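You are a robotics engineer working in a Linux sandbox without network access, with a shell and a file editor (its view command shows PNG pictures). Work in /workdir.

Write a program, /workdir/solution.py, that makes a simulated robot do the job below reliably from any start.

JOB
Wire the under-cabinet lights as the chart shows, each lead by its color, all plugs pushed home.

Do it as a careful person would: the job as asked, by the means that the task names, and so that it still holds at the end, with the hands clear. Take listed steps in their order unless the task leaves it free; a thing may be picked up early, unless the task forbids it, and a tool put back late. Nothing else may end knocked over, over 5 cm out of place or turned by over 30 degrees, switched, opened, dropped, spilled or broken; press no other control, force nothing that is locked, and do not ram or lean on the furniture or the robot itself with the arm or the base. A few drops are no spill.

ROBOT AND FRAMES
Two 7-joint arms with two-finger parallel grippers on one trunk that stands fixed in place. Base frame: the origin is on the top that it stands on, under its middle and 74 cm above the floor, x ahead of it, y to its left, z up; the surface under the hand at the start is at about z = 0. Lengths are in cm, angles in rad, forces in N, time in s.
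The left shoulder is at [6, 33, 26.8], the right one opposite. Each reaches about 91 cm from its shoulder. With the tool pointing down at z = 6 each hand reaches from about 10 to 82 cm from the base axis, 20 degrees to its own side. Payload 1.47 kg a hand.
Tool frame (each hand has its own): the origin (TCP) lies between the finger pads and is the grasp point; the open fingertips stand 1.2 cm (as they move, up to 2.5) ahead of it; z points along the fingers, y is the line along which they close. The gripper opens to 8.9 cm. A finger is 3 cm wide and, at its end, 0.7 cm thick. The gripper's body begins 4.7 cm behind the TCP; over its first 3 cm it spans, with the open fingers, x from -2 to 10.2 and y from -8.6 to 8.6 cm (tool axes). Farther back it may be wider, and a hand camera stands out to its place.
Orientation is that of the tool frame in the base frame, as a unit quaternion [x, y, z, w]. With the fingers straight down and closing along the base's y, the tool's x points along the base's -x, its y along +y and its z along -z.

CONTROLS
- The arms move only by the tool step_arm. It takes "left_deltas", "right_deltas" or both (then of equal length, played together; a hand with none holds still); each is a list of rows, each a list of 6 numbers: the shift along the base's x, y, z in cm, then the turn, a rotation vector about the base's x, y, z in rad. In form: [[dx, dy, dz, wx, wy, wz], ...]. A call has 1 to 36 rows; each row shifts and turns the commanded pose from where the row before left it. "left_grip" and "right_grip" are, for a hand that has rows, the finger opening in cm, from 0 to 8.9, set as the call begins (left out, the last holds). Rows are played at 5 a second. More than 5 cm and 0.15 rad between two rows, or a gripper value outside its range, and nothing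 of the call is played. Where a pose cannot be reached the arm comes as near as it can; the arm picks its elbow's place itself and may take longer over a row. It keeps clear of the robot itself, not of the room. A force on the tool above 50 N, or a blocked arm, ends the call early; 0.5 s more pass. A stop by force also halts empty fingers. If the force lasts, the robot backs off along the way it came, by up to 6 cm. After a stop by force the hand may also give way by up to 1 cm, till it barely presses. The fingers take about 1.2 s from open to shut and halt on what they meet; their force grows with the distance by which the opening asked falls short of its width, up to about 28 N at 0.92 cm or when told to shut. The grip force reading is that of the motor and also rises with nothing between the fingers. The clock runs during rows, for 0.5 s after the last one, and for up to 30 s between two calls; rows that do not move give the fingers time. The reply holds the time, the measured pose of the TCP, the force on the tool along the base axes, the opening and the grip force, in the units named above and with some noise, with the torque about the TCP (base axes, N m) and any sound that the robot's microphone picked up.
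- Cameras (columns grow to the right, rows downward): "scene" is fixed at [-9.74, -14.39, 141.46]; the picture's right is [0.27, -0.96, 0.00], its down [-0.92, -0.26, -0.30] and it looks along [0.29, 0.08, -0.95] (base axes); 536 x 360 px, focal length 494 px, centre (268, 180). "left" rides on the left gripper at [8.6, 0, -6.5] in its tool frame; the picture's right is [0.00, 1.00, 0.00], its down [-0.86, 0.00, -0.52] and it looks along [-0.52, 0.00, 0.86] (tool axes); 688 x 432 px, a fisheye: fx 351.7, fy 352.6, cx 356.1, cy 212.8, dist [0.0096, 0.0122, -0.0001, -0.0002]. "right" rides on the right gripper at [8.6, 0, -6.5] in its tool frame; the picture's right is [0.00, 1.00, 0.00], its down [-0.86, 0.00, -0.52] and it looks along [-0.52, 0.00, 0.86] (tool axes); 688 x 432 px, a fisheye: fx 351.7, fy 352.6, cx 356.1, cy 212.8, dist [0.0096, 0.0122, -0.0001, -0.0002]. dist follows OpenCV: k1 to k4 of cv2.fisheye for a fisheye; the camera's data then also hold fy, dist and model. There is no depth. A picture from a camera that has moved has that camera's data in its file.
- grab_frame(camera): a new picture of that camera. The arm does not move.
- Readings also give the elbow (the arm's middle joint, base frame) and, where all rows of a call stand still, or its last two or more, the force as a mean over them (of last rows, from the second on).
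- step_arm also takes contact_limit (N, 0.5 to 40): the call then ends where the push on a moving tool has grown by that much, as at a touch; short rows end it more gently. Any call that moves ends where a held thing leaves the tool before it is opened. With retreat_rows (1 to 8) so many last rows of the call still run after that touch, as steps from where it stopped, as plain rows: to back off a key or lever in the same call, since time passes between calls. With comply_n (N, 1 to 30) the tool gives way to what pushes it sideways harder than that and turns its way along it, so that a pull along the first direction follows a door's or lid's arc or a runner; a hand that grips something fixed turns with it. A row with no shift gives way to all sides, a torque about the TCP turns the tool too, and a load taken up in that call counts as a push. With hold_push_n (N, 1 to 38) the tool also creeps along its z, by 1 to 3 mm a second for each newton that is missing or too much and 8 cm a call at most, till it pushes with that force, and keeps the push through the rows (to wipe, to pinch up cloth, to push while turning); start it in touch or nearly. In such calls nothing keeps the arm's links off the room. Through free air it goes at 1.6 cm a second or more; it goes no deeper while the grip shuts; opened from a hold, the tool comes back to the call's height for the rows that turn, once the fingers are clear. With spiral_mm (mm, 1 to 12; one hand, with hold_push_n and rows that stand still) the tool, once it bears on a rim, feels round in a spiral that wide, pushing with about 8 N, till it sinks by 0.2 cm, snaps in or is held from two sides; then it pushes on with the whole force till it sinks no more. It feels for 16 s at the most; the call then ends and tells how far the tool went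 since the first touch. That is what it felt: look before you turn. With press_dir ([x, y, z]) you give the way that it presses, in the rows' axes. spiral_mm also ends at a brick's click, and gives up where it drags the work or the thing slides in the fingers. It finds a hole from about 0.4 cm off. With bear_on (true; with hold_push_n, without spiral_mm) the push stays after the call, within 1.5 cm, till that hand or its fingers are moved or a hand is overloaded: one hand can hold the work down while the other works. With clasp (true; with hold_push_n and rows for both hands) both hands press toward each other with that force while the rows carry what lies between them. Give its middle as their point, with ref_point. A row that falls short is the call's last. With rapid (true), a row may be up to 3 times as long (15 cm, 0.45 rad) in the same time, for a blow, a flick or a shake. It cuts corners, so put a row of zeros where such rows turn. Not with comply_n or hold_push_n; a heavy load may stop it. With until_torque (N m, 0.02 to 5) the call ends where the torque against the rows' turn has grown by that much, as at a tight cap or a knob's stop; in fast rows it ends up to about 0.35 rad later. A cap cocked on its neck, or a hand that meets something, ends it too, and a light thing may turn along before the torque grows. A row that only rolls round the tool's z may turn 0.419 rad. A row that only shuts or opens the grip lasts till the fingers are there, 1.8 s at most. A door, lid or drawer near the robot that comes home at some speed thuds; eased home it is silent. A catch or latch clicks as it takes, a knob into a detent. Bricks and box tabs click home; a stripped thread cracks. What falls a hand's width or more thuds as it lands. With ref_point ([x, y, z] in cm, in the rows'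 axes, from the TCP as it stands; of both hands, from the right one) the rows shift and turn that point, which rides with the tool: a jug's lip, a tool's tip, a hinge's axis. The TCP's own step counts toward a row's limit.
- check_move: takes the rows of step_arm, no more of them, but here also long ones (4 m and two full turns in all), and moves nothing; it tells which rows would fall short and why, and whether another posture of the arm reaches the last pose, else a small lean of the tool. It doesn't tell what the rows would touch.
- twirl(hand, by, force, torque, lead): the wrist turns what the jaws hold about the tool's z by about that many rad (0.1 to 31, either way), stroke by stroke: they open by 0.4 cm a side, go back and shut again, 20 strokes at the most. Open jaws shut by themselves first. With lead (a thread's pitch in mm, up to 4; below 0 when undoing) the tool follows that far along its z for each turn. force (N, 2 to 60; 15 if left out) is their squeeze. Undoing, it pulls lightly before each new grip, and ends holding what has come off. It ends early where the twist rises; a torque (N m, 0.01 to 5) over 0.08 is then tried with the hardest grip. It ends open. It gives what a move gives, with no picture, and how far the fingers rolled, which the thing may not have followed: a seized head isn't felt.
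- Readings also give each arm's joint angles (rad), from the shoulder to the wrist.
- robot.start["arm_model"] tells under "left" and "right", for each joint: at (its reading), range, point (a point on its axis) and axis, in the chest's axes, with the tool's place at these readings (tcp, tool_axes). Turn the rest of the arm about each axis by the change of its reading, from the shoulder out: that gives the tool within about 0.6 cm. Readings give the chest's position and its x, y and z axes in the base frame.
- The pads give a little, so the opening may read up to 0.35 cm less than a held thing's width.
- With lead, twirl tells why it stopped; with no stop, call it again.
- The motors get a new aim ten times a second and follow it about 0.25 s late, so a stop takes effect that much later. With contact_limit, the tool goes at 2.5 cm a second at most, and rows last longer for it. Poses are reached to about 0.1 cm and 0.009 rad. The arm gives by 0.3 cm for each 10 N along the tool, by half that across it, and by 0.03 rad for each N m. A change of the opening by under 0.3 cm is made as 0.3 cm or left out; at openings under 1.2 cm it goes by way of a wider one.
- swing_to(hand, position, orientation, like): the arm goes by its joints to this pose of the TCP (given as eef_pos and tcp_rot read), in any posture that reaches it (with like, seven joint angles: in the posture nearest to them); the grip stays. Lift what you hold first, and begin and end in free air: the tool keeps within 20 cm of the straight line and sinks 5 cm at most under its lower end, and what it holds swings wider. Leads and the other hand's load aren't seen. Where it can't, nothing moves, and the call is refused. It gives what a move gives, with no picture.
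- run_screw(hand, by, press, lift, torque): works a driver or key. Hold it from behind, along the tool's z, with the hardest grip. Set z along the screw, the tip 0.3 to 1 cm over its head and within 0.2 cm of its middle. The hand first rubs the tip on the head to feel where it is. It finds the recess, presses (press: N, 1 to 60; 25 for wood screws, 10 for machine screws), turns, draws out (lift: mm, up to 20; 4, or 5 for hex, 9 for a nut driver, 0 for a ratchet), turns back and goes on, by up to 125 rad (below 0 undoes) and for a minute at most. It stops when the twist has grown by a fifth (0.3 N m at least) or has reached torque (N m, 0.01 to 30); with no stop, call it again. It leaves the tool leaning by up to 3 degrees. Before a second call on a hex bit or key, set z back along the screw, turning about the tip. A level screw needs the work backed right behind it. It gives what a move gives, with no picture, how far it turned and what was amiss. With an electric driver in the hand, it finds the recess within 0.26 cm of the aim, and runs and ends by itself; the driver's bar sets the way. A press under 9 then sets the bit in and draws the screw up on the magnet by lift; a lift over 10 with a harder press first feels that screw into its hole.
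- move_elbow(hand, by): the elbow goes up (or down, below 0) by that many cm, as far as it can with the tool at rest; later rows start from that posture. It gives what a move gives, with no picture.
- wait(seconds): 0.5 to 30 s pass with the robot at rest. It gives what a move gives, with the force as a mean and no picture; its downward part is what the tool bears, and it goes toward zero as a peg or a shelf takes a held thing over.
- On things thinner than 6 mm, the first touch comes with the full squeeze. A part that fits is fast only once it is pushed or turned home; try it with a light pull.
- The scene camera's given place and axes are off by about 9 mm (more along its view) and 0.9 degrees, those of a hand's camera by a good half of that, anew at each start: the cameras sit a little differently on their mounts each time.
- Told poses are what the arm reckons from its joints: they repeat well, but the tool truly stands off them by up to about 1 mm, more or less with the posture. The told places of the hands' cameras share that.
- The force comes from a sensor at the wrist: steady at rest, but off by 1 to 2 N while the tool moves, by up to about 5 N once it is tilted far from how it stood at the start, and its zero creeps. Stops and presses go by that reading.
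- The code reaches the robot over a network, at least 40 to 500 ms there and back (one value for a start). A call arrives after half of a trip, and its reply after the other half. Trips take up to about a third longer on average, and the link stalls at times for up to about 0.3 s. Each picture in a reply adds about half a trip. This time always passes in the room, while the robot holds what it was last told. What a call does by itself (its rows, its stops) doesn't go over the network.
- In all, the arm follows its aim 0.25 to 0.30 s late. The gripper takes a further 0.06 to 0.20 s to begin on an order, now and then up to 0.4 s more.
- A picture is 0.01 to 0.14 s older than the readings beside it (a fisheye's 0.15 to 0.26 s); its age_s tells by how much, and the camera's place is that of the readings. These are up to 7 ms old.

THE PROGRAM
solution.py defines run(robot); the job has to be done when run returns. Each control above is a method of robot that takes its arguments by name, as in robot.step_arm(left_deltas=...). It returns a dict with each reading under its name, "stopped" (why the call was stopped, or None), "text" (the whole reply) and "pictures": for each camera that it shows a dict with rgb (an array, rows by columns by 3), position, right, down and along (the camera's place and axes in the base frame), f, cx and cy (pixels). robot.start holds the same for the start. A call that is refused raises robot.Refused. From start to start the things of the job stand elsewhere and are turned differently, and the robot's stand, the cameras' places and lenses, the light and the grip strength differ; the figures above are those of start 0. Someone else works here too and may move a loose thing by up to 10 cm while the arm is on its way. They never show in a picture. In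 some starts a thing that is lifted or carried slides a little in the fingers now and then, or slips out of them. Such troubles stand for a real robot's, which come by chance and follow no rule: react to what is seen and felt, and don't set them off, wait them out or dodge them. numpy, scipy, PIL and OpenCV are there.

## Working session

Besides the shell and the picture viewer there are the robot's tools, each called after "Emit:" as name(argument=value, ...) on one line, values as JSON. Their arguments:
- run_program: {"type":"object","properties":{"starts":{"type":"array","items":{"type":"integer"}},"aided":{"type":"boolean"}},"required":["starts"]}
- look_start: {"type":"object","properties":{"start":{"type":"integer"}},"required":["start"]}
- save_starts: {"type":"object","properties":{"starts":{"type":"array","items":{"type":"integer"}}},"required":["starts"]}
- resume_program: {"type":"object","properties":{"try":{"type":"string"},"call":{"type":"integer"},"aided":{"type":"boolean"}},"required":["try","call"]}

Start 0 reads:
time_s: 0.0
left_eef_pos: [39.08, 2.79, 30.87]
left_tcp_rot: [0.0, 1.0, -0.001, 0.0]
left_contact_force: [0.0, 0.0, 0.0]
left_moment: [0.0, 0.0, 0.0]
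left_finger_gap: 8.87
left_grip_force: 0.0
left_joint angles: [-0.621, 0.948, 1.977, 1.855, -0.853, 1.714, -1.721]
left_elbow: [27.18, 42.21, 45.61]
right_eef_pos: [35.14, -30.01, 32.95]
right_tcp_rot: [-0.001, 1.0, -0.001, 0.0]
right_contact_force: [0.0, 0.0, 0.0]
right_moment: [0.0, 0.0, 0.0]
right_finger_gap: 8.87
right_grip_force: 0.0
right_joint angles: [1.216, -0.937, -0.67, 2.269, -0.529, 1.674, -2.426]
right_elbow: [1.69, -54.0, 47.49]
chest position: [-0.0, 0.01, 26.78]
chest axes: [[1.0, -0.0002, 0.0], [0.0002, 1.0, 0.0], [0.0, 0.0, 1.0]]
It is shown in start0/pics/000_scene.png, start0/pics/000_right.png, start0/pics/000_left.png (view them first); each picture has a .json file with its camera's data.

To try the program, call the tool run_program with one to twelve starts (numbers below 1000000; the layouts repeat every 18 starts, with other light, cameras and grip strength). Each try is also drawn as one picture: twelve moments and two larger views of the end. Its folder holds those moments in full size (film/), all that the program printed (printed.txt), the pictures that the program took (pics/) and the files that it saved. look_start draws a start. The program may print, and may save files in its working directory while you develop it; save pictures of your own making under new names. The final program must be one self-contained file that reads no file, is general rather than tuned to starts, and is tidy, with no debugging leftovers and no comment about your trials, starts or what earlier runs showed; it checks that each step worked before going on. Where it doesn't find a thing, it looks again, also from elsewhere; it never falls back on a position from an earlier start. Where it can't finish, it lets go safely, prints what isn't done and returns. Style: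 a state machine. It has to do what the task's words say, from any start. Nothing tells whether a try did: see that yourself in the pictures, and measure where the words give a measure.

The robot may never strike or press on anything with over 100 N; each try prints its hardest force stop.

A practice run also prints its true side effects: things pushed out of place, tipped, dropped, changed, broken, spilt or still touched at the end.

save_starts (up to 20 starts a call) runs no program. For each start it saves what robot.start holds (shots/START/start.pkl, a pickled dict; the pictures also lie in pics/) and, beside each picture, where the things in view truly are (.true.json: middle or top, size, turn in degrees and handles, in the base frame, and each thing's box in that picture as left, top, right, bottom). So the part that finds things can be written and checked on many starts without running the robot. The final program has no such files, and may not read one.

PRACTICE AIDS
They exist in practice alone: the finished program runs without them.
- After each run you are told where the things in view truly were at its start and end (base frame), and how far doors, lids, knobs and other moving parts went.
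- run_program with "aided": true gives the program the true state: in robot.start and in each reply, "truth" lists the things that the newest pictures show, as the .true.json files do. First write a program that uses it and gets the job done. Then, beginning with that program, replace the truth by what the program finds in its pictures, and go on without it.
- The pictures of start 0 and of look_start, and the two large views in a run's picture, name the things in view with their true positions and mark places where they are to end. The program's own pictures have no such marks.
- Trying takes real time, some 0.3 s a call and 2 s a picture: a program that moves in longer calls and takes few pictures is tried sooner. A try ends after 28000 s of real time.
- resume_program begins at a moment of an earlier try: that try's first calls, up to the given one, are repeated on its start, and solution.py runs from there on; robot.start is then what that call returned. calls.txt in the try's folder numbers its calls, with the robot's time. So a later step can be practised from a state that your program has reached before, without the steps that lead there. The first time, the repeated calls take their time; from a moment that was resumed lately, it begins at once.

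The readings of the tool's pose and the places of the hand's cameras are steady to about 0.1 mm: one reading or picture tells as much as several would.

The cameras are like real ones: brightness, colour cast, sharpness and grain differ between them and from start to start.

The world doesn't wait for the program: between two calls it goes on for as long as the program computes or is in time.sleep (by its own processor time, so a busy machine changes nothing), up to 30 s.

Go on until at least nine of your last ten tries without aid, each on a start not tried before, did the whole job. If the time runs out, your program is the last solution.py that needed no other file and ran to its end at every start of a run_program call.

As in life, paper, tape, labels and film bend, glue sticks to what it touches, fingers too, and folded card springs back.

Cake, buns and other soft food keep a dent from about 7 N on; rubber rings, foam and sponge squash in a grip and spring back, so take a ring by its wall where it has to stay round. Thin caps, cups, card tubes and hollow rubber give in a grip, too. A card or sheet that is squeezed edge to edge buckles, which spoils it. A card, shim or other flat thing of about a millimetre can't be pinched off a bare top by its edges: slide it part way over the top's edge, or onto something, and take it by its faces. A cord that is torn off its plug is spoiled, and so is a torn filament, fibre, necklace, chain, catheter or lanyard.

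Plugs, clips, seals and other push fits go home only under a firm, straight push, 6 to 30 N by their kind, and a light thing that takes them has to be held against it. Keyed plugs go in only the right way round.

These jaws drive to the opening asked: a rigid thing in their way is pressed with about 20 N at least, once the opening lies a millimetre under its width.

```bash
cd /workdir; ls -laR . | head -50; cat start0/pics/*.json; nproc; free -g; python3 -V; pip list 2>/dev/null
```

```text
.:
total 16
drwxr-xr-x  4 agent agent 4096 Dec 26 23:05 .
drwxr-xr-x 22 root  root  4096 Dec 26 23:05 ..
drwxr-xr-x  2 agent agent 4096 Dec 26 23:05 pics
drwxr-xr-x  3 agent agent 4096 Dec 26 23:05 start0

./pics:
total 8
drwxr-xr-x 2 agent agent 4096 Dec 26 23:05 .
drwxr-xr-x 4 agent agent 4096 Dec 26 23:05 ..

./start0:
total 12
drwxr-xr-x 3 agent agent 4096 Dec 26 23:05 .
drwxr-xr-x 4 agent agent 4096 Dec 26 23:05 ..
drwxr-xr-x 2 agent agent 4096 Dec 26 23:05 pics

./start0/pics:
total 1188
drwxr-xr-x 2 agent agent   4096 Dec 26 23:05 .
drwxr-xr-x 3 agent agent   4096 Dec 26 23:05 ..
-rw-r--r-- 1 agent agent    268 Jan  1  1970 000_left.json
-rw-r--r-- 1 agent agent 404597 Jan  1  1970 000_left.png
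-rw-r--r-- 1 agent agent    264 Jan  1  1970 000_right.json
-rw-r--r-- 1 agent agent 451511 Jan  1  1970 000_right.png
-rw-r--r-- 1 agent agent    197 Jan  1  1970 000_scene.json
-rw-r--r-- 1 agent agent 334165 Jan  1  1970 000_scene.png
{"position": [30.5, 2.82, 37.38], "right": [-0.0011, 1.0, -0.0002], "down": [0.8566, 0.0011, 0.5159], "along": [0.5159, 0.0004, -0.8566], "f": 351.7, "cx": 356.1, "cy": 212.8, "fy": 352.6, "dist": [0.0096, 0.0122, -0.0001, -0.0002], "model": "fisheye", "age_s": 0.224}{"position": [26.51, -30.01, 39.41], "right": [-0.0023, 1.0, 0.0], "down": [0.8566, 0.002, 0.516], "along": [0.516, 0.0012, -0.8566], "f": 351.7, "cx": 356.1, "cy": 212.8, "fy": 352.6, "dist": [0.0096, 0.0122, -0.0001, -0.0002], "model": "fisheye", "age_s": 0.236}{"position": [-9.74, -14.39, 141.46], "right": [0.2729, -0.9621, 0.0], "down": [-0.9173, -0.2602, -0.3013], "along": [0.2899, 0.0822, -0.9535], "f": 494.5, "cx": 268.0, "cy": 180.0, "age_s": 0.036}2
               total        used        free      shared  buff/cache   available
Mem:               3           0           3           0           0           3
Swap:              0           0           0
Python 3.13.15
```

View /workdir/start0/pics/000_scene.png

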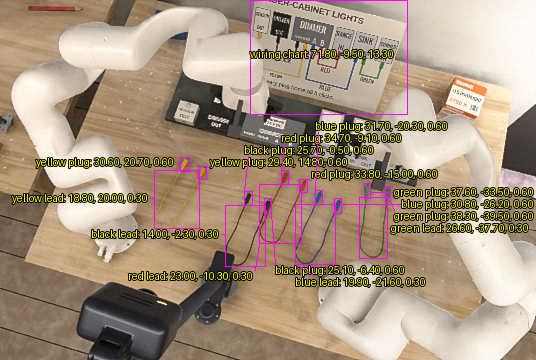

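View /workdir/start0/pics/000_right.png

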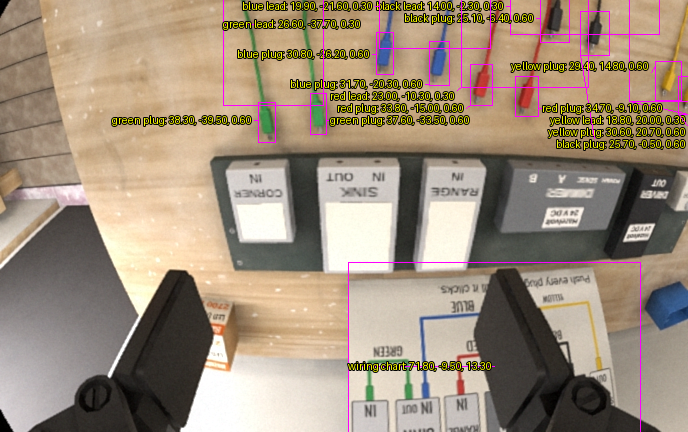

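View /workdir/start0/pics/000_left.png

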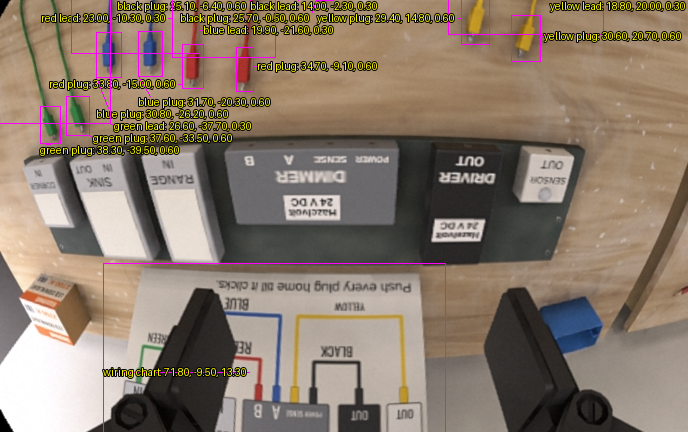

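Emit:
save_starts(starts=[0,1,2,3,4,5,6,7,8,9,10,11,12,13,14,15,16,17])

```text
shots/0: start.pkl, pics/000_scene.true.json, pics/000_right.true.json, pics/000_left.true.json
shots/1: start.pkl, pics/000_scene.true.json, pics/000_right.true.json, pics/000_left.true.json
shots/2: start.pkl, pics/000_scene.true.json, pics/000_right.true.json, pics/000_left.true.json
shots/3: start.pkl, pics/000_scene.true.json, pics/000_right.true.json, pics/000_left.true.json
shots/4: start.pkl, pics/000_scene.true.json, pics/000_right.true.json, pics/000_left.true.json
shots/5: start.pkl, pics/000_scene.true.json, pics/000_right.true.json, pics/000_left.true.json
shots/6: start.pkl, pics/000_scene.true.json, pics/000_right.true.json, pics/000_left.true.json
shots/7: start.pkl, pics/000_scene.true.json, pics/000_right.true.json, pics/000_left.true.json
shots/8: start.pkl, pics/000_scene.true.json, pics/000_right.true.json, pics/000_left.true.json
shots/9: start.pkl, pics/000_scene.true.json, pics/000_right.true.json, pics/000_left.true.json
shots/10: start.pkl, pics/000_scene.true.json, pics/000_right.true.json, pics/000_left.true.json
shots/11: start.pkl, pics/000_scene.true.json, pics/000_right.true.json, pics/000_left.true.json
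shots/12: start.pkl, pics/000_scene.true.json, pics/000_right.true.json, pics/000_left.true.json
shots/13: start.pkl, pics/000_scene.true.json, pics/000_right.true.json, pics/000_left.true.json
shots/14: start.pkl, pics/000_scene.true.json, pics/000_right.true.json, pics/000_left.true.json
shots/15: start.pkl, pics/000_scene.true.json, pics/000_right.true.json, pics/000_left.true.json
shots/16: start.pkl, pics/000_scene.true.json, pics/000_right.true.json, pics/000_left.true.json
shots/17: start.pkl, pics/000_scene.true.json, pics/000_right.true.json, pics/000_left.true.json
```

```bash
cd /workdir; ls -R shots | head -40; python3 -c "
import numpy, scipy, cv2, PIL; print(numpy.__version__, scipy.__version__, cv2.__version__, PIL.__version__)"; fc-list | head -30
```

```text
shots:
0
1
10
11
12
13
14
15
16
17
2
3
4
5
6
7
8
9

shots/0:
pics
start.pkl

shots/0/pics:
000_left.json
000_left.png
000_left.true.json
000_right.json
000_right.png
000_right.true.json
000_scene.json
000_scene.png
000_scene.true.json

shots/1:
pics
start.pkl

shots/1/pics:
2.3.5 1.16.1 4.12.0 12.3.0bash: fc-list: command not found
```

```bash
cd /workdir; cat shots/0/pics/000_scene.true.json; echo; python3 -c "
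import pickle
d=pickle.load(open('shots/0/start.pkl','rb'))
for k,v in d.items():
    if k=='pictures':
        for c,p in v.items(): print(c,{a:(b if a!='rgb' else b.shape) for a,b in p.items()})
    else: print(k,v)
"
mkdir -p dev; python3 -c "
import cv2,numpy as np
for g in range(3):
    ims=[cv2.imread(f'shots/{i}/pics/000_scene.png') for i in range(g*6,g*6+6)]
    ims=[cv2.resize(i,None,fx=1.25,fy=1.25,interpolation=cv2.INTER_CUBIC) for i in ims]
    cv2.imwrite(f'dev/scenes{g}.png',np.vstack([np.hstack(ims[:3]),np.hstack(ims[3:])]))
"
```

```text
{"time_s": 0.0, "things": [{"name": "yellow lead", "centre": [18.8, 20.0, 0.3], "corners": [[28.5, 21.1, 0.6], [12.0, 23.4, 0.2], [11.1, 19.3, 0.2], [27.4, 15.2, 0.6]], "top_z": 0.6, "box": [154, 170, 199, 228]}, {"name": "yellow plug", "centre": [30.6, 20.7, 0.6], "size": [1.2, 1.2, 4.6], "yaw": -101.0, "tilt": 90, "foot_top_z": [0.0, 1.2], "box": [180, 157, 189, 171]}, {"name": "yellow plug", "centre": [29.4, 14.8, 0.6], "size": [1.2, 1.2, 4.6], "yaw": -101.0, "tilt": 90, "foot_top_z": [0.0, 1.2], "box": [198, 166, 206, 179]}, {"name": "black lead", "centre": [14.0, -2.3, 0.3], "corners": [[23.5, -0.2, 0.6], [7.5, 0.5, 0.2], [6.8, -4.1, 0.2], [23.0, -6.2, 0.6]], "top_z": 0.6, "box": [225, 205, 265, 266]}, {"name": "black plug", "centre": [25.7, -0.5, 0.6], "size": [1.2, 1.2, 4.6], "yaw": -96.0, "tilt": 90, "foot_top_z": [0.0, 1.2], "box": [244, 191, 252, 205]}, {"name": "black plug", "centre": [25.1, -6.4, 0.6], "size": [1.2, 1.2, 4.6], "yaw": -96.0, "tilt": 90, "foot_top_z": [0.0, 1.2], "box": [264, 198, 271, 213]}, {"name": "red lead", "centre": [23.0, -10.3, 0.3], "corners": [[32.6, -8.8, 0.6], [16.0, -7.1, 0.2], [15.6, -11.8, 0.2], [31.7, -14.7, 0.6]], "top_z": 0.6, "box": [259, 184, 301, 243]}, {"name": "red plug",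 "centre": [34.7, -9.1, 0.6], "size": [1.2, 1.2, 4.6], "yaw": -99.0, "tilt": 90, "foot_top_z": [0.0, 1.2], "box": [281, 170, 288, 184]}, {"name": "red plug", "centre": [33.8, -15.0, 0.6], "size": [1.2, 1.2, 4.6], "yaw": -99.0, "tilt": 90, "foot_top_z": [0.0, 1.2], "box": [299, 179, 307, 192]}, {"name": "blue lead", "centre": [19.9, -21.6, 0.3], "corners": [[29.6, -20.0, 0.6], [13.4, -18.2, 0.2], [12.4, -22.5, 0.2], [28.7, -25.9, 0.6]], "top_z": 0.6, "box": [295, 204, 335, 264]}, {"name": "blue plug", "centre": [31.7, -20.3, 0.6], "size": [1.2, 1.2, 4.6], "yaw": -98.0, "tilt": 90, "foot_top_z": [0.0, 1.2], "box": [315, 190, 322, 204]}, {"name": "blue plug", "centre": [30.8, -26.2, 0.6], "size": [1.2, 1.2, 4.6], "yaw": -98.0, "tilt": 90, "foot_top_z": [0.0, 1.2], "box": [334, 198, 341, 213]}, {"name": "green lead", "centre": [26.6, -37.7, 0.3], "corners": [[36.1, -39.7, 0.6], [35.5, -33.7, 0.6], [19.6, -36.3, 0.2], [19.9, -40.9, 0.2]], "top_z": 0.6, "box": [359, 197, 387, 258]}, {"name": "green plug", "centre": [37.6, -33.5, 0.6], "size": [1.2, 1.2, 4.6], "yaw": -84.0, "tilt": 90, "foot_top_z": [0.0, 1.2], "box": [364, 183, 370, 198]}, {"name": "green plug", "centre": [38.3, -39.5, 0.6], "size": [1.2, 1.2, 4.6], "yaw": -84.0, "tilt": 90, "foot_top_z": [0.0, 1.2], "box": [385, 186, 390, 201]}, {"name": "wiring chart", "centre": [71.8, -9.5, 13.3], "size": [42.0, 19.3, 26.5], "yaw": -90.0, "tilt": 0, "foot_top_z": [0.0, 26.5], "box": [250, 0, 407, 114]}]}
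stopped None
text time_s: 0.0
left_eef_pos: [39.08, 2.79, 30.87]
left_tcp_rot: [0.0, 1.0, -0.001, 0.0]
left_contact_force: [0.0, 0.0, 0.0]
left_moment: [0.0, 0.0, 0.0]
left_finger_gap: 8.87
left_grip_force: 0.0
left_joint angles: [-0.621, 0.948, 1.977, 1.855, -0.853, 1.714, -1.721]
left_elbow: [27.18, 42.21, 45.61]
right_eef_pos: [35.14, -30.01, 32.95]
right_tcp_rot: [-0.001, 1.0, -0.001, 0.0]
right_contact_force: [0.0, 0.0, 0.0]
right_moment: [0.0, 0.0, 0.0]
right_finger_gap: 8.87
right_grip_force: 0.0
right_joint angles: [1.216, -0.937, -0.67, 2.269, -0.529, 1.674, -2.426]
right_elbow: [1.69, -54.0, 47.49]
chest position: [-0.0, 0.01, 26.78]
chest axes: [[1.0, -0.0002, 0.0], [0.0002, 1.0, 0.0], [0.0, 0.0, 1.0]]
time_s 0.0
left_eef_pos [39.08, 2.79, 30.87]
left_tcp_rot [0.0, 1.0, -0.001, 0.0]
left_contact_force [0.0, 0.0, 0.0]
left_moment [0.0, 0.0, 0.0]
left_finger_gap 8.87
left_grip_force 0.0
left_joint angles [-0.621, 0.948, 1.977, 1.855, -0.853, 1.714, -1.721]
left_elbow [27.18, 42.21, 45.61]
right_eef_pos [35.14, -30.01, 32.95]
right_tcp_rot [-0.001, 1.0, -0.001, 0.0]
right_contact_force [0.0, 0.0, 0.0]
right_moment [0.0, 0.0, 0.0]
right_finger_gap 8.87
right_grip_force 0.0
right_joint angles [1.216, -0.937, -0.67, 2.269, -0.529, 1.674, -2.426]
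right_elbow [1.69, -54.0, 47.49]
chest position [-0.0, 0.01, 26.78]
chest axes [[1.0, -0.0002, 0.0], [0.0002, 1.0, 0.0], [0.0, 0.0, 1.0]]
scene {'position': array([ -9.74, -14.39, 141.46]), 'right': array([ 0.2729, -0.9621,  0.    ]), 'down': array([-0.9173, -0.2602, -0.3013]), 'along': array([ 0.2899,  0.0822, -0.9535]), 'f': 494.5, 'cx': 268.0, 'cy': 180.0, 'age_s': 0.036, 'rgb': (360, 536, 3)}
right {'position': array([ 26.51, -30.01,  39.41]), 'right': array([-0.0023,  1.    ,  0.    ]), 'down': array([0.8566, 0.002 , 0.516 ]), 'along': array([ 0.516 ,  0.0012, -0.8566]), 'f': 351.7, 'cx': 356.1, 'cy': 212.8, 'fy': 352.6, 'dist': array([ 0.0096,  0.0122, -0.0001, -0.0002]), 'model': 'fisheye', 'age_s': 0.236, 'rgb': (432, 688, 3)}
left {'position': array([30.5 ,  2.82, 37.38]), 'right': array([-1.1e-03,  1.0e+00, -2.0e-04]), 'down': array([0.8566, 0.0011, 0.5159]), 'along': array([ 5.159e-01,  4.000e-04, -8.566e-01]), 'f': 351.7, 'cx': 356.1, 'cy': 212.8, 'fy': 352.6, 'dist': array([ 0.0096,  0.0122, -0.0001, -0.0002]), 'model': 'fisheye', 'age_s': 0.224, 'rgb': (432, 688, 3)}
arm_model {'left': {'at': [-0.62221, 0.94789, 1.97659, 1.85563, -0.85416, 1.71391, -1.72072], 'range': [[-3.05433, 3.05433], [-2.02458, 2.05949], [-3.05433, 3.05433], [-0.05236, 3.15905], [-3.05433, 3.05433], [-1.65806, 3.10669], [-3.05433, 3.05433]], 'point': [[6.0, 33.0, 0.0], [6.0, 33.0, 0.0], [25.34, 46.87, 17.1], [27.17, 42.24, 18.78], [37.93, 10.34, 28.74], [37.93, 10.34, 28.74], [39.08, 2.81, 19.05]], 'axis': [[0.0, 0.0, -1.0], [-0.5828, 0.8126, 0.0], [-0.66, -0.4733, -0.5835], [0.6657, -0.0084, -0.7462], [-0.1489, 0.9784, -0.1438], [0.9886, 0.1504, 0.0001], [-0.0002, 0.0012, 1.0]], 'slides': [False, False, False, False, False, False, False], 'tcp': [39.08, 2.79, 4.07], 'tool_axes': [[-1.0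, -0.001, -0.0002], [-0.001, 1.0, -0.0012], [0.0002, -0.0012, -1.0]]}, 'right': {'at': [1.21702, -0.93689, -0.6709, 2.26945, -0.52866, 1.6736, -2.42583], 'range': [[-3.05433, 3.05433], [-2.02458, 2.05949], [-3.05433, 3.05433], [-0.05236, 3.15905], [-3.05433, 3.05433], [-1.65806, 3.10669], [-3.05433, 3.05433]], 'point': [[6.0, -33.0, 0.0], [6.0, -33.0, 0.0], [-2.18, -55.14, 17.36], [1.73, -53.99, 20.67], [29.44, -34.97, 30.84], [29.44, -34.97, 30.84], [35.16, -29.98, 21.13]], 'axis': [[0.0, 0.0, 1.0], [-0.9381, 0.3464, 0.0], [-0.2791, -0.7558, 0.5923], [-0.6072, 0.6168, 0.5009], [0.7492, 0.6544, 0.1023], [-0.6578, 0.7532, -0.001], [0.0004, -0.001, -1.0]], 'slides': [False, False, False, False, False, False, False], 'tcp': [35.17, -29.99, 6.15], 'tool_axes': [[-1.0, -0.0021, -0.0004], [-0.0021, 1.0, -0.001], [0.0004, -0.001, -1.0]]}}
```

View /workdir/dev/scenes0.png

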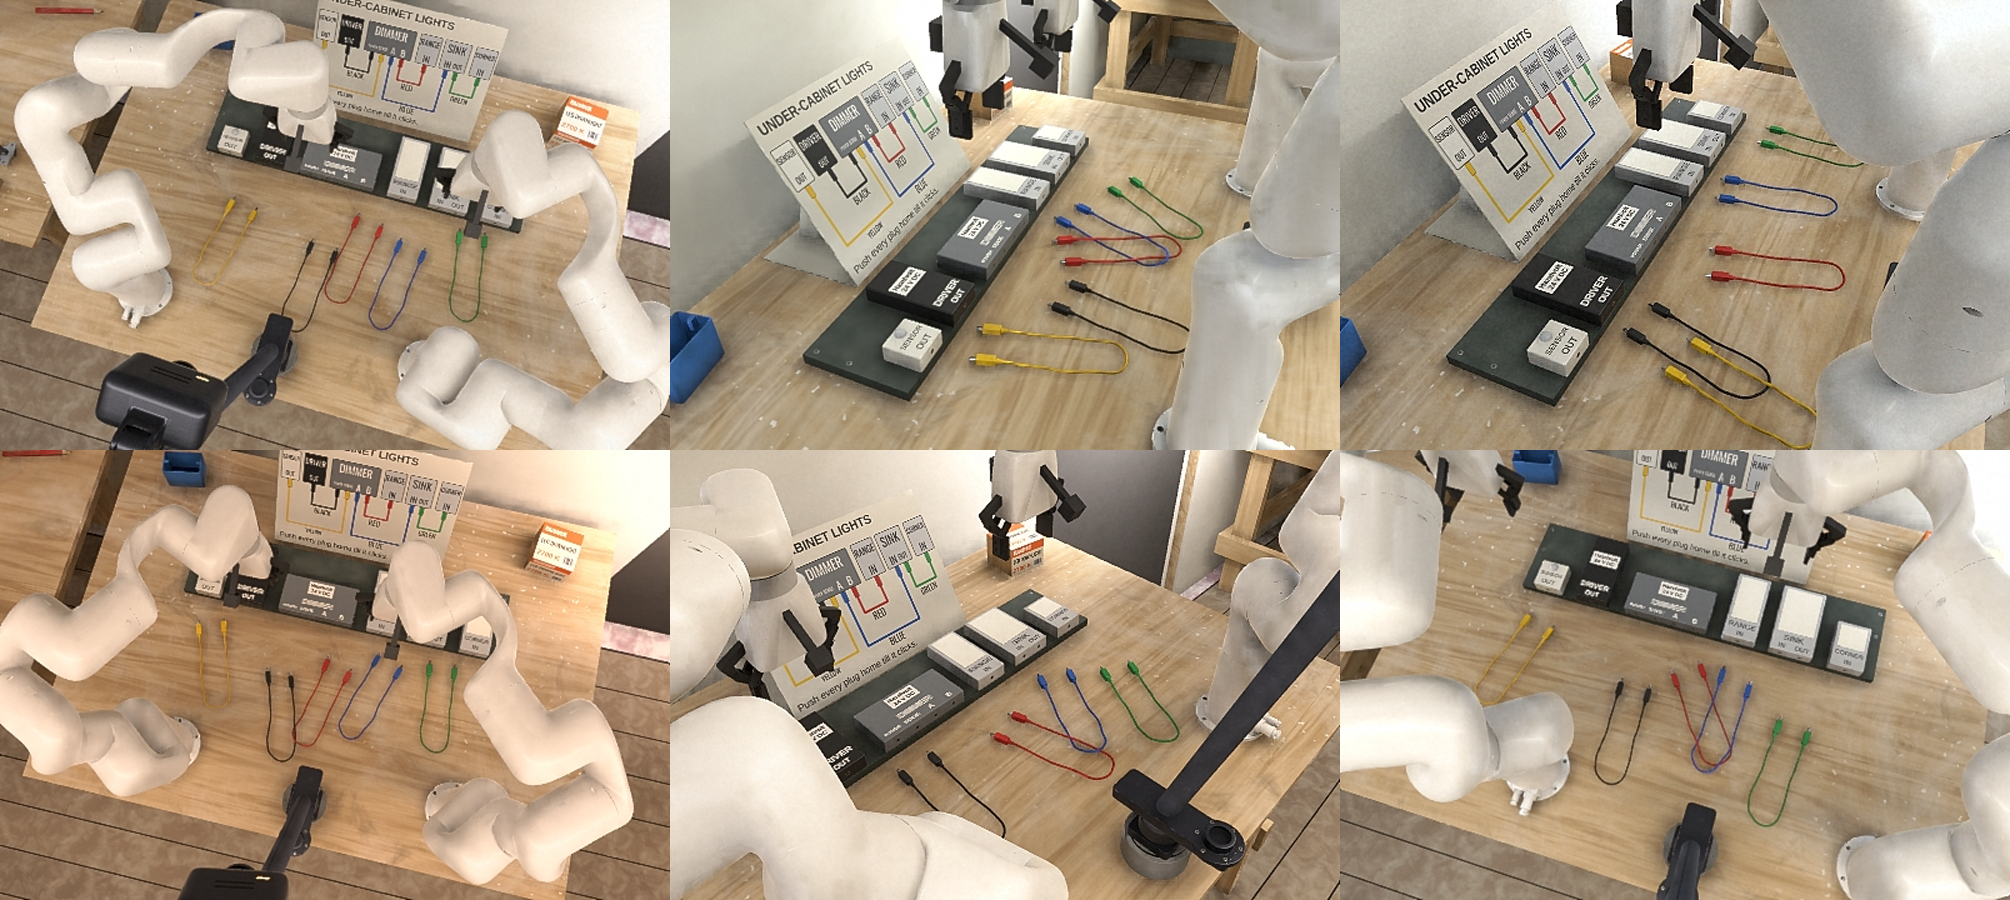

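View /workdir/dev/scenes1.png

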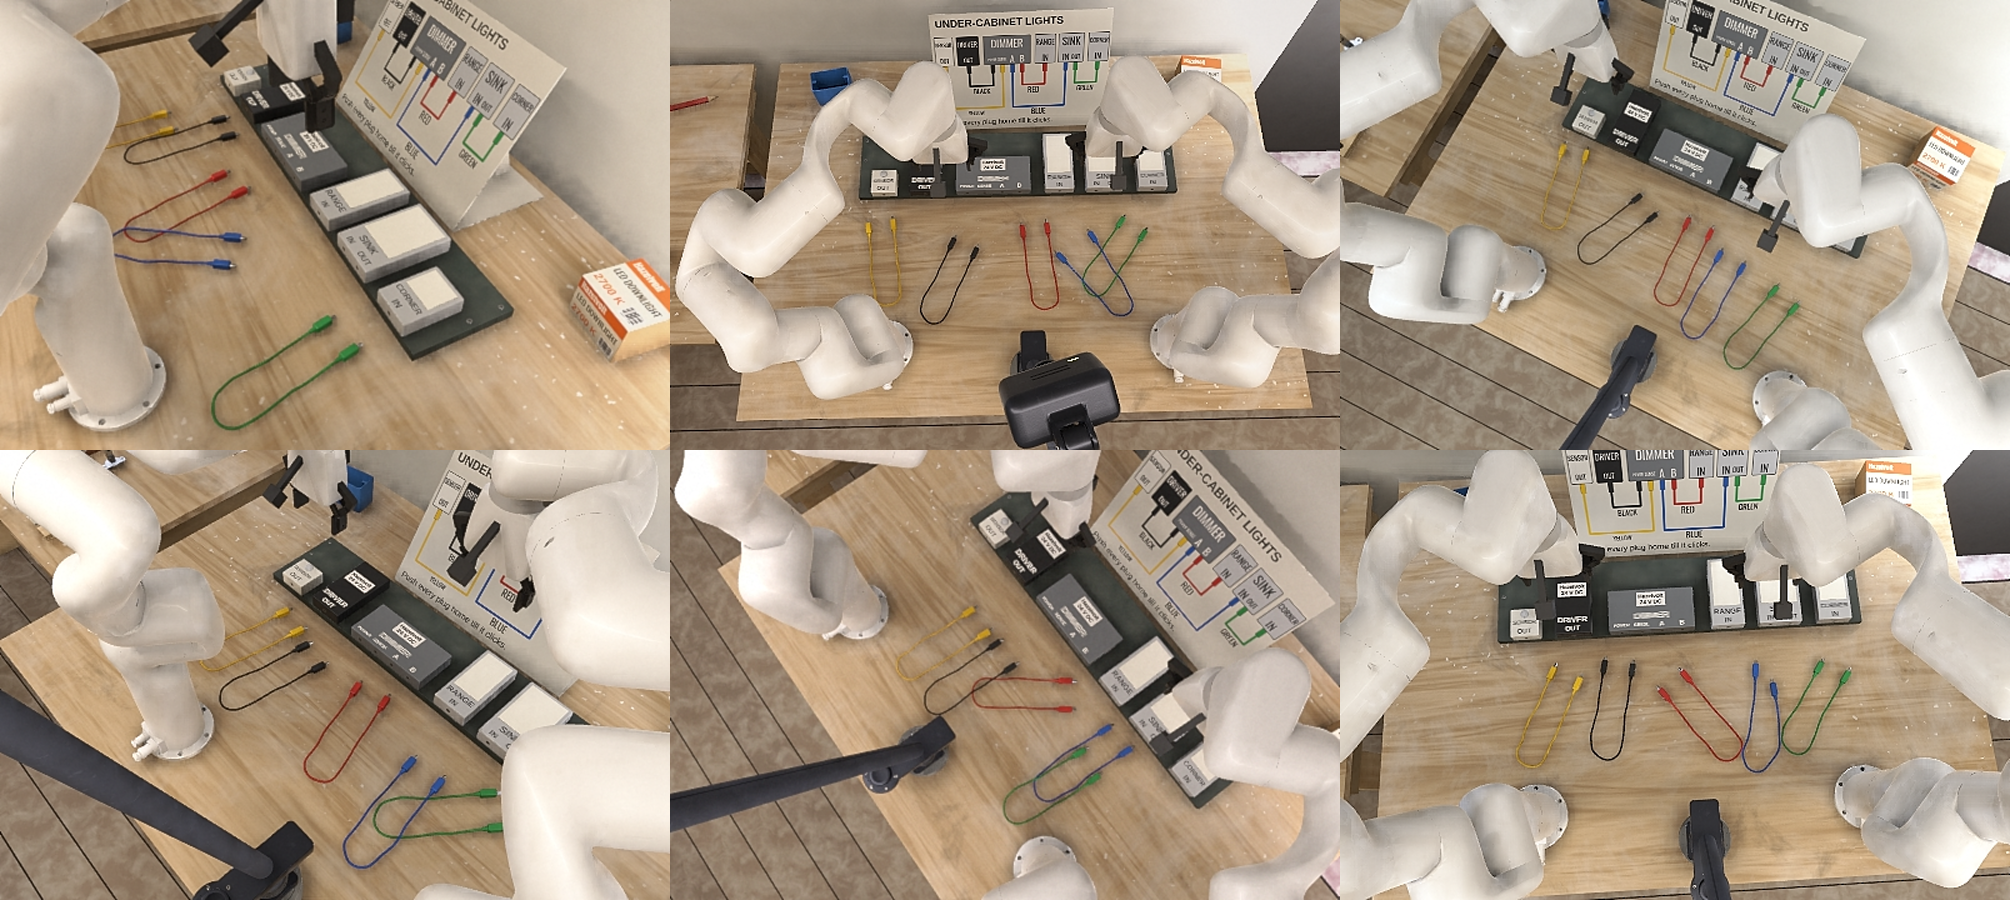

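View /workdir/dev/scenes2.png

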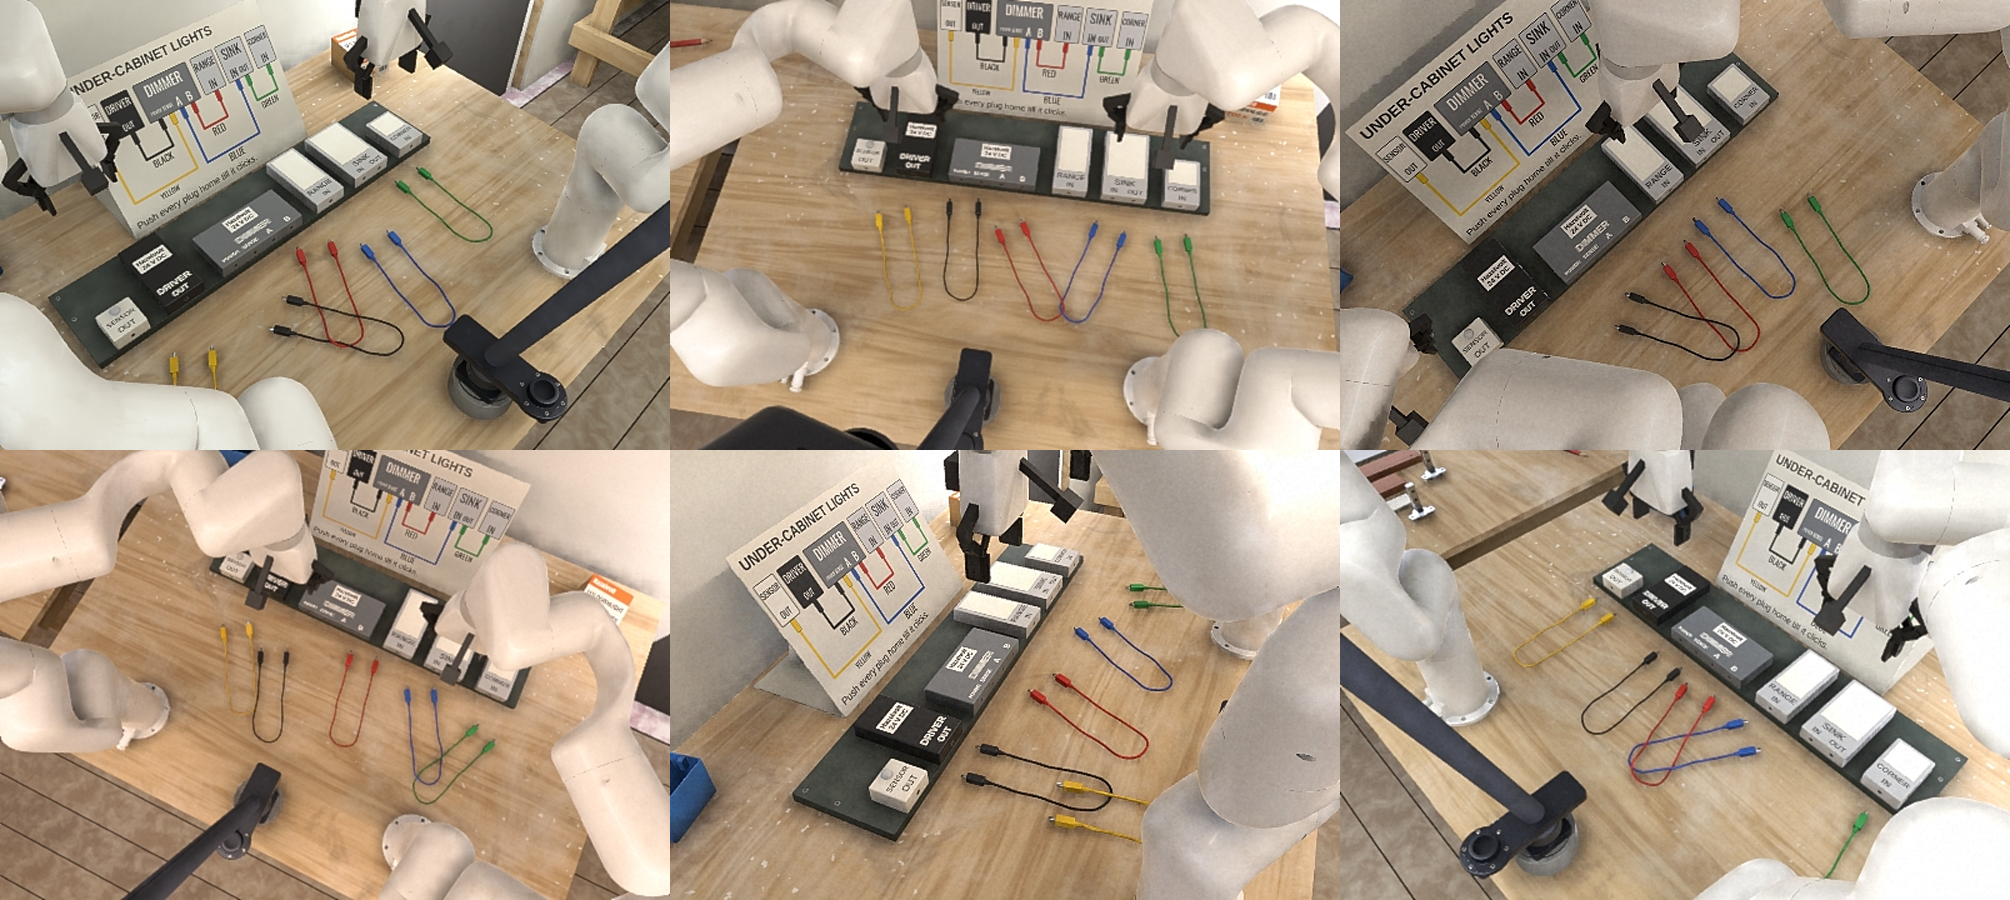

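```bash
cd /workdir; python3 -c "
import cv2,numpy as np
for g in range(3):
    ims=[cv2.imread(f'shots/{i}/pics/000_{c}.png')[::-1,::-1] for c in ('left','right') for i in range(g*3,g*3+3)]
    print([i.shape for i in ims])
    ims=[cv2.resize(i,(688,432)) for i in ims]
    cv2.imwrite(f'dev/hands{g}.png',np.vstack([np.hstack(ims[:3]),np.hstack(ims[3:])]))
"
python3 -c "
import json,pickle
for i in range(18):
    d=pickle.load(open(f'shots/{i}/start.pkl','rb'))
    T={}
    for c in ('scene','left','right'):
        for t in json.load(open(f'shots/{i}/pics/000_{c}.true.json'))['things']:
            T[(t['name'],tuple(t['centre']))]=t
    print(i,d['left_eef_pos'],d['right_eef_pos'],d['left_tcp_rot'],d['right_tcp_rot'],d['chest position'],d['arm_model']['left']['point'][0],d['pictures']['left']['f'],d['pictures']['left']['rgb'].shape)
    print('   ',' | '.join(f\"{t['name'][:3]} {t['centre']} {t.get('yaw')}\" for k,t in sorted(T.items()) if 'lead' not in t['name']))
"
```

```text
[(432, 688, 3), (432, 688, 3), (432, 688, 3), (432, 688, 3), (432, 688, 3), (432, 688, 3)]
[(432, 688, 3), (432, 688, 3), (432, 688, 3), (432, 688, 3), (432, 688, 3), (432, 688, 3)]
[(432, 688, 3), (432, 688, 3), (432, 688, 3), (432, 688, 3), (432, 688, 3), (432, 688, 3)]
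0 [39.08, 2.79, 30.87] [35.14, -30.01, 32.95] [0.0, 1.0, -0.001, 0.0] [-0.001, 1.0, -0.001, 0.0] [-0.0, 0.01, 26.78] [6.0, 33.0, 0.0] 351.7 (432, 688, 3)
    bla [25.1, -6.4, 0.6] -96.0 | bla [25.7, -0.5, 0.6] -96.0 | blu [30.8, -26.2, 0.6] -98.0 | blu [31.7, -20.3, 0.6] -98.0 | gre [37.6, -33.5, 0.6] -84.0 | gre [38.3, -39.5, 0.6] -84.0 | red [33.8, -15.0, 0.6] -99.0 | red [34.7, -9.1, 0.6] -99.0 | wir [71.8, -9.5, 13.3] -90.0 | yel [29.4, 14.8, 0.6] -101.0 | yel [30.6, 20.7, 0.6] -101.0
1 [43.09, 16.93, 30.6] [43.84, -14.66, 28.09] [0.0, 1.0, 0.0, 0.0] [-0.002, 1.0, 0.0, 0.0] [-0.02, -0.01, 26.81] [6.0, 33.0, 0.0] 351.7 (432, 688, 3)
    bla [29.3, 11.1, 0.6] -97.0 | bla [30.1, 17.0, 0.6] -97.0 | blu [35.3, -10.6, 0.6] -110.0 | blu [37.3, -5.0, 0.6] -109.0 | gre [28.5, -23.9, 0.6] -127.0 | gre [31.6, -18.9, 0.6] -119.0 | red [32.0, 5.3, 0.6] -64.0 | red [35.3, 0.2, 0.7] -62.0 | wir [71.6, 3.7, 13.3] -90.0 | yel [36.2, 30.9, 0.6] -74.0 | yel [37.9, 25.2, 0.6] -74.0
2 [39.02, 3.76, 31.64] [50.3, -36.59, 25.59] [-0.001, 1.0, 0.0, 0.0] [0.001, 1.0, 0.0, 0.0] [0.01, 0.01, 26.8] [6.0, 33.0, 0.0] 351.7 (432, 688, 3)
    bla [36.6, 10.8, 0.6] -102.0 | bla [37.8, 16.6, 0.6] -102.0 | blu [36.7, -18.5, 0.6] -80.0 | blu [37.7, -24.4, 0.6] -80.0 | dow [72.0, -55.0, 3.8] -98.0 | gre [35.1, -44.9, 0.6] -90.0 | gre [35.2, -38.9, 0.6] -90.0 | red [31.0, 0.5, 0.6] -74.0 | red [32.6, -5.3, 0.6] -74.0 | yel [28.8, 14.6, 0.6] -102.0 | yel [30.0, 20.4, 0.6] -102.0
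3 [41.5, 20.55, 27.4] [37.77, -10.31, 30.32] [0.0, 1.0, 0.0, 0.0] [0.0, 1.0, 0.0, 0.0] [0.01, 0.01, 26.8] [6.0, 33.0, 0.0] 351.7 (432, 688, 3)
    bla [26.5, 15.6, 0.6] -70.0 | bla [26.6, 10.0, 0.6] -70.0 | blu [34.4, -14.3, 0.6] -108.0 | blu [36.2, -8.5, 0.6] -108.0 | gre [36.9, -21.4, 0.6] -85.0 | gre [37.5, -27.4, 0.6] -85.0 | red [30.7, -2.7, 0.6] -105.0 | red [32.5, 2.9, 0.6] -97.0 | wir [70.9, 2.0, 13.3] -90.0 | yel [34.1, 34.9, 0.6] -70.0 | yel [36.1, 29.2, 0.6] -70.0
4 [43.77, 27.7, 25.04] [37.56, -10.97, 32.91] [0.0, 1.0, 0.0, 0.001] [0.001, 1.0, -0.001, -0.001] [0.01, -0.01, 26.8] [6.0, 33.0, 0.0] 351.7 (432, 688, 3)
    bla [36.6, 11.5, 0.6] -94.0 | bla [37.0, 17.4, 0.6] -94.0 | blu [33.9, -21.2, 0.6] -119.0 | blu [36.7, -15.9, 0.6] -118.0 | gre [26.5, -31.4, 0.6] -117.0 | gre [29.3, -26.1, 0.6] -117.0 | red [31.8, 0.2, 0.6] -75.0 | red [33.3, -5.7, 0.6] -75.0 | wir [70.9, 2.0, 13.3] -90.0 | yel [32.2, 30.9, 0.6] -114.0 | yel [34.7, 36.4, 0.6] -114.0
5 [41.03, 46.86, 34.6] [46.28, -0.1, 33.94] [0.001, 1.0, 0.0, 0.0] [0.0, 1.0, 0.0, 0.0] [-0.02, 0.0, 26.8] [6.0, 33.0, 0.0] 351.7 (432, 688, 3)
    bla [26.3, 22.9, 0.6] -88.0 | bla [26.5, 16.9, 0.6] -88.0 | blu [33.4, -2.8, 0.6] -91.0 | blu [35.1, 3.3, 0.7] -91.0 | gre [27.1, -16.4, 0.6] -97.0 | gre [27.8, -10.4, 0.6] -97.0 | red [31.3, 12.3, 0.6] -55.0 | red [35.0, 7.5, 0.6] -54.0 | wir [70.9, 12.0, 13.3] -90.0 | yel [33.6, 41.6, 0.6] -105.0 | yel [35.2, 47.4, 0.6] -105.0
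6 [45.13, 10.33, 27.01] [34.71, -30.66, 34.88] [0.0, 1.0, 0.0, 0.0] [0.001, 1.0, 0.0, 0.0] [-0.01, 0.0, 26.81] [6.0, 33.0, 0.0] 351.7 (432, 688, 3)
    bla [37.3, 11.2, 0.6] -92.0 | bla [37.5, 17.2, 0.6] -92.0 | blu [25.2, -19.3, 0.6] -124.0 | blu [28.7, -14.6, 0.6] -123.0 | gre [34.3, -36.3, 0.6] -79.0 | gre [35.4, -42.2, 0.6] -79.0 | red [31.8, 0.9, 0.6] -79.0 | red [33.5, -4.8, 0.6] -79.0 | wir [70.9, -8.0, 13.3] -90.0 | yel [27.2, 18.1, 0.6] -93.0 | yel [27.5, 24.1, 0.6] -93.0
7 [35.34, 16.85, 34.87] [36.39, -14.47, 33.89] [0.0, 1.0, -0.001, 0.0] [0.0, 1.0, 0.0, 0.0] [0.03, -0.0, 26.8] [6.0, 33.0, 0.0] 351.7 (432, 688, 3)
    bla [28.0, 12.7, 0.6] -115.0 | bla [30.6, 18.1, 0.6] -115.0 | blu [26.4, -7.8, 0.7] -49.0 | blu [31.5, -15.6, 0.7] -61.0 | gre [31.6, -27.6, 0.6] -125.0 | gre [35.1, -22.7, 0.6] -126.0 | red [33.3, 1.2, 0.6] -84.0 | red [33.9, -4.8, 0.6] -84.0 | yel [34.8, 38.3, 0.6] -82.0 | yel [35.6, 32.4, 0.6] -82.0
8 [45.46, 27.8, 30.51] [37.1, -12.51, 32.12] [0.001, 1.0, 0.0, 0.001] [0.0, 1.0, 0.0, -0.001] [-0.01, 0.01, 26.79] [6.0, 33.0, 0.0] 351.7 (432, 688, 3)
    bla [31.1, 10.7, 0.6] -116.0 | bla [33.7, 16.0, 0.6] -116.0 | blu [28.8, -13.4, 0.6] -95.0 | blu [29.4, -7.5, 0.6] -95.0 | gre [25.5, -27.9, 0.6] -107.0 | gre [27.3, -22.2, 0.6] -107.0 | red [33.2, -3.4, 0.6] -90.0 | red [33.3, 2.6, 0.6] -90.0 | wir [71.3, 5.3, 13.3] -90.0 | yel [37.1, 38.0, 0.6] -79.0 | yel [38.2, 32.1, 0.6] -79.0
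9 [43.92, 36.68, 25.46] [46.22, 2.02, 32.27] [0.0, 1.0, 0.0, 0.0] [0.0, 1.0, 0.0, 0.0] [-0.0, 0.03, 26.79] [6.0, 33.0, 0.0] 351.7 (432, 688, 3)
    bla [33.4, 26.2, 0.6] -101.0 | bla [34.5, 32.1, 0.6] -101.0 | blu [30.8, 0.2, 0.6] -84.0 | blu [31.5, -5.8, 0.6] -83.0 | gre [32.7, -17.2, 0.6] -127.0 | gre [36.5, -12.5, 0.6] -129.0 | red [35.1, 17.7, 0.6] -74.0 | red [36.7, 11.9, 0.6] -74.0 | wir [70.9, 12.0, 13.3] -90.0 | yel [36.2, 35.7, 0.6] -101.0 | yel [37.4, 41.6, 0.6] -101.0
10 [43.58, 15.52, 24.09] [39.79, -23.61, 28.25] [0.001, 1.0, 0.0, 0.0] [0.001, 1.0, 0.0, 0.0] [-0.01, -0.01, 26.8] [6.0, 33.0, 0.0] 351.7 (432, 688, 3)
    bla [24.6, 3.6, 0.7] -93.0 | bla [25.0, 9.6, 0.6] -92.0 | blu [32.5, -18.5, 0.6] -95.0 | blu [33.1, -24.5, 0.6] -94.0 | gre [24.5, -25.0, 0.6] -92.0 | gre [25.4, -19.1, 0.6] -96.0 | red [28.6, -10.3, 0.6] -129.0 | red [32.3, -5.6, 0.6] -129.0 | wir [65.9, -3.0, 13.3] -90.0 | yel [24.5, 12.8, 0.6] -93.0 | yel [24.8, 18.8, 0.6] -93.0
11 [44.38, 22.37, 30.22] [44.42, -13.13, 24.16] [0.001, 1.0, 0.002, 0.0] [0.0, 1.0, 0.0, -0.001] [-0.0, 0.0, 26.82] [6.0, 33.0, 0.0] 351.7 (432, 688, 3)
    bla [35.0, 12.8, 0.6] -101.0 | bla [36.1, 18.7, 0.6] -101.0 | blu [29.1, -16.8, 0.6] -84.0 | blu [33.4, -13.3, 0.6] -96.0 | gre [30.8, -32.2, 0.6] -127.0 | gre [33.2, -26.8, 0.6] -123.0 | red [29.4, 6.3, 0.6] -53.0 | red [32.9, 1.5, 0.6] -53.0 | wir [70.9, 2.0, 13.3] -90.0 | yel [32.7, 24.3, 0.6] -115.0 | yel [35.3, 29.7, 0.6] -115.0
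12 [54.95, 30.22, 24.02] [36.61, -13.9, 31.78] [0.0, 1.0, 0.0, 0.0] [0.0, 1.0, 0.0, 0.0] [-0.0, 0.01, 26.8] [6.0, 33.0, 0.0] 351.7 (432, 688, 3)
    bla [28.4, 15.9, 0.6] -57.0 | bla [31.4, 10.6, 0.7] -59.0 | blu [29.3, -11.9, 0.6] -101.0 | blu [30.5, -6.0, 0.6] -101.0 | ele [73.0, 49.0, 3.5] -80.0 | gre [36.9, -28.7, 0.6] -94.0 | gre [37.2, -22.7, 0.6] -94.0 | red [35.3, -1.8, 0.6] -116.0 | red [37.8, 3.6, 0.6] -115.0 | yel [31.9, 27.3, 0.6] -122.0 | yel [35.0, 32.4, 0.6] -122.0
13 [43.34, 16.3, 24.25] [40.02, -23.22, 31.76] [0.0, 1.0, 0.0, 0.0] [0.0, 1.0, 0.001, 0.0] [-0.01, 0.0, 26.81] [6.0, 33.0, 0.0] 351.7 (432, 688, 3)
    bla [36.8, 11.1, 0.6] -83.0 | bla [37.6, 5.1, 0.6] -83.0 | blu [34.6, -24.7, 0.6] -106.0 | blu [36.0, -18.9, 0.6] -105.0 | gre [34.2, -32.0, 0.6] -78.0 | gre [35.5, -37.9, 0.6] -78.0 | red [32.3, -0.1, 0.6] -60.0 | red [34.5, -5.0, 0.6] -59.0 | wir [70.9, -3.0, 13.3] -90.0 | yel [32.2, 24.9, 0.6] -70.0 | yel [34.3, 19.3, 0.6] -70.0
14 [42.35, 49.62, 29.6] [46.2, 3.04, 31.9] [0.0, 1.0, -0.001, 0.002] [0.001, 1.0, 0.0, 0.0] [0.01, -0.0, 26.79] [6.0, 33.0, 0.0] 351.7 (432, 688, 3)
    bla [29.8, 24.7, 0.6] -60.0 | bla [32.7, 19.6, 0.6] -64.0 | blu [34.0, -3.8, 0.6] -91.0 | blu [34.0, 2.2, 0.6] -91.0 | gre [22.8, -15.9, 0.6] -104.0 | gre [24.2, -10.0, 0.6] -104.0 | red [32.0, 12.2, 0.6] -96.0 | red [32.2, 6.5, 0.6] -95.0 | wir [71.2, 14.2, 13.3] -89.0 | yel [32.6, 43.6, 0.6] -53.0 | yel [36.2, 38.8, 0.6] -53.0
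15 [37.93, 9.69, 30.95] [40.69, -21.9, 28.52] [0.0, 1.0, -0.001, 0.0] [-0.001, 1.0, 0.0, -0.001] [0.01, -0.0, 26.81] [6.0, 33.0, 0.0] 351.7 (432, 688, 3)
    bla [28.5, 14.8, 0.6] -66.0 | bla [30.9, 9.4, 0.6] -69.0 | blu [35.0, -19.2, 0.6] -59.0 | blu [37.5, -24.7, 0.6] -61.0 | gre [32.3, -40.1, 0.6] -113.0 | gre [33.9, -35.4, 0.6] -115.0 | red [36.9, -3.8, 0.6] -79.0 | red [38.0, -9.7, 0.6] -79.0 | wir [71.4, -1.8, 13.3] -90.0 | yel [29.9, 25.2, 0.6] -55.0 | yel [33.3, 20.3, 0.6] -56.0
16 [38.74, 5.87, 31.69] [37.19, -27.55, 31.27] [0.0, 1.0, 0.0, 0.0] [0.0, 1.0, 0.0, 0.001] [-0.0, 0.01, 26.8] [6.0, 33.0, 0.0] 351.7 (432, 688, 3)
    bla [37.2, 17.4, 0.6] -84.0 | bla [37.8, 11.5, 0.6] -84.0 | blu [31.0, -26.8, 0.6] -123.0 | blu [34.3, -21.8, 0.6] -123.0 | gre [26.6, -35.5, 0.6] -67.0 | gre [28.9, -41.0, 0.6] -67.0 | red [33.0, -8.0, 0.6] -113.0 | red [35.4, -2.5, 0.6] -113.0 | wir [71.8, -6.7, 13.3] -90.0 | yel [22.8, 19.1, 0.6] -81.0 | yel [23.8, 13.2, 0.7] -81.0
17 [42.17, 19.06, 27.68] [42.25, -18.74, 31.13] [0.0, 1.0, 0.0, 0.0] [0.0, 1.0, 0.0, 0.0] [-0.0, -0.01, 26.8] [6.0, 33.0, 0.0] 351.7 (432, 688, 3)
    bla [36.8, 16.6, 0.6] -87.0 | bla [37.1, 10.6, 0.6] -87.0 | blu [34.4, -10.3, 0.6] -122.0 | blu [37.1, -5.0, 0.6] -117.0 | gre [37.6, -31.1, 0.6] -81.0 | gre [38.6, -37.0, 0.6] -81.0 | red [35.3, 6.7, 0.6] -73.0 | red [37.0, 1.3, 0.7] -73.0 | wir [70.9, 2.0, 13.3] -90.0 | yel [37.5, 30.3, 0.6] -91.0 | yel [37.6, 36.3, 0.6] -91.0
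```

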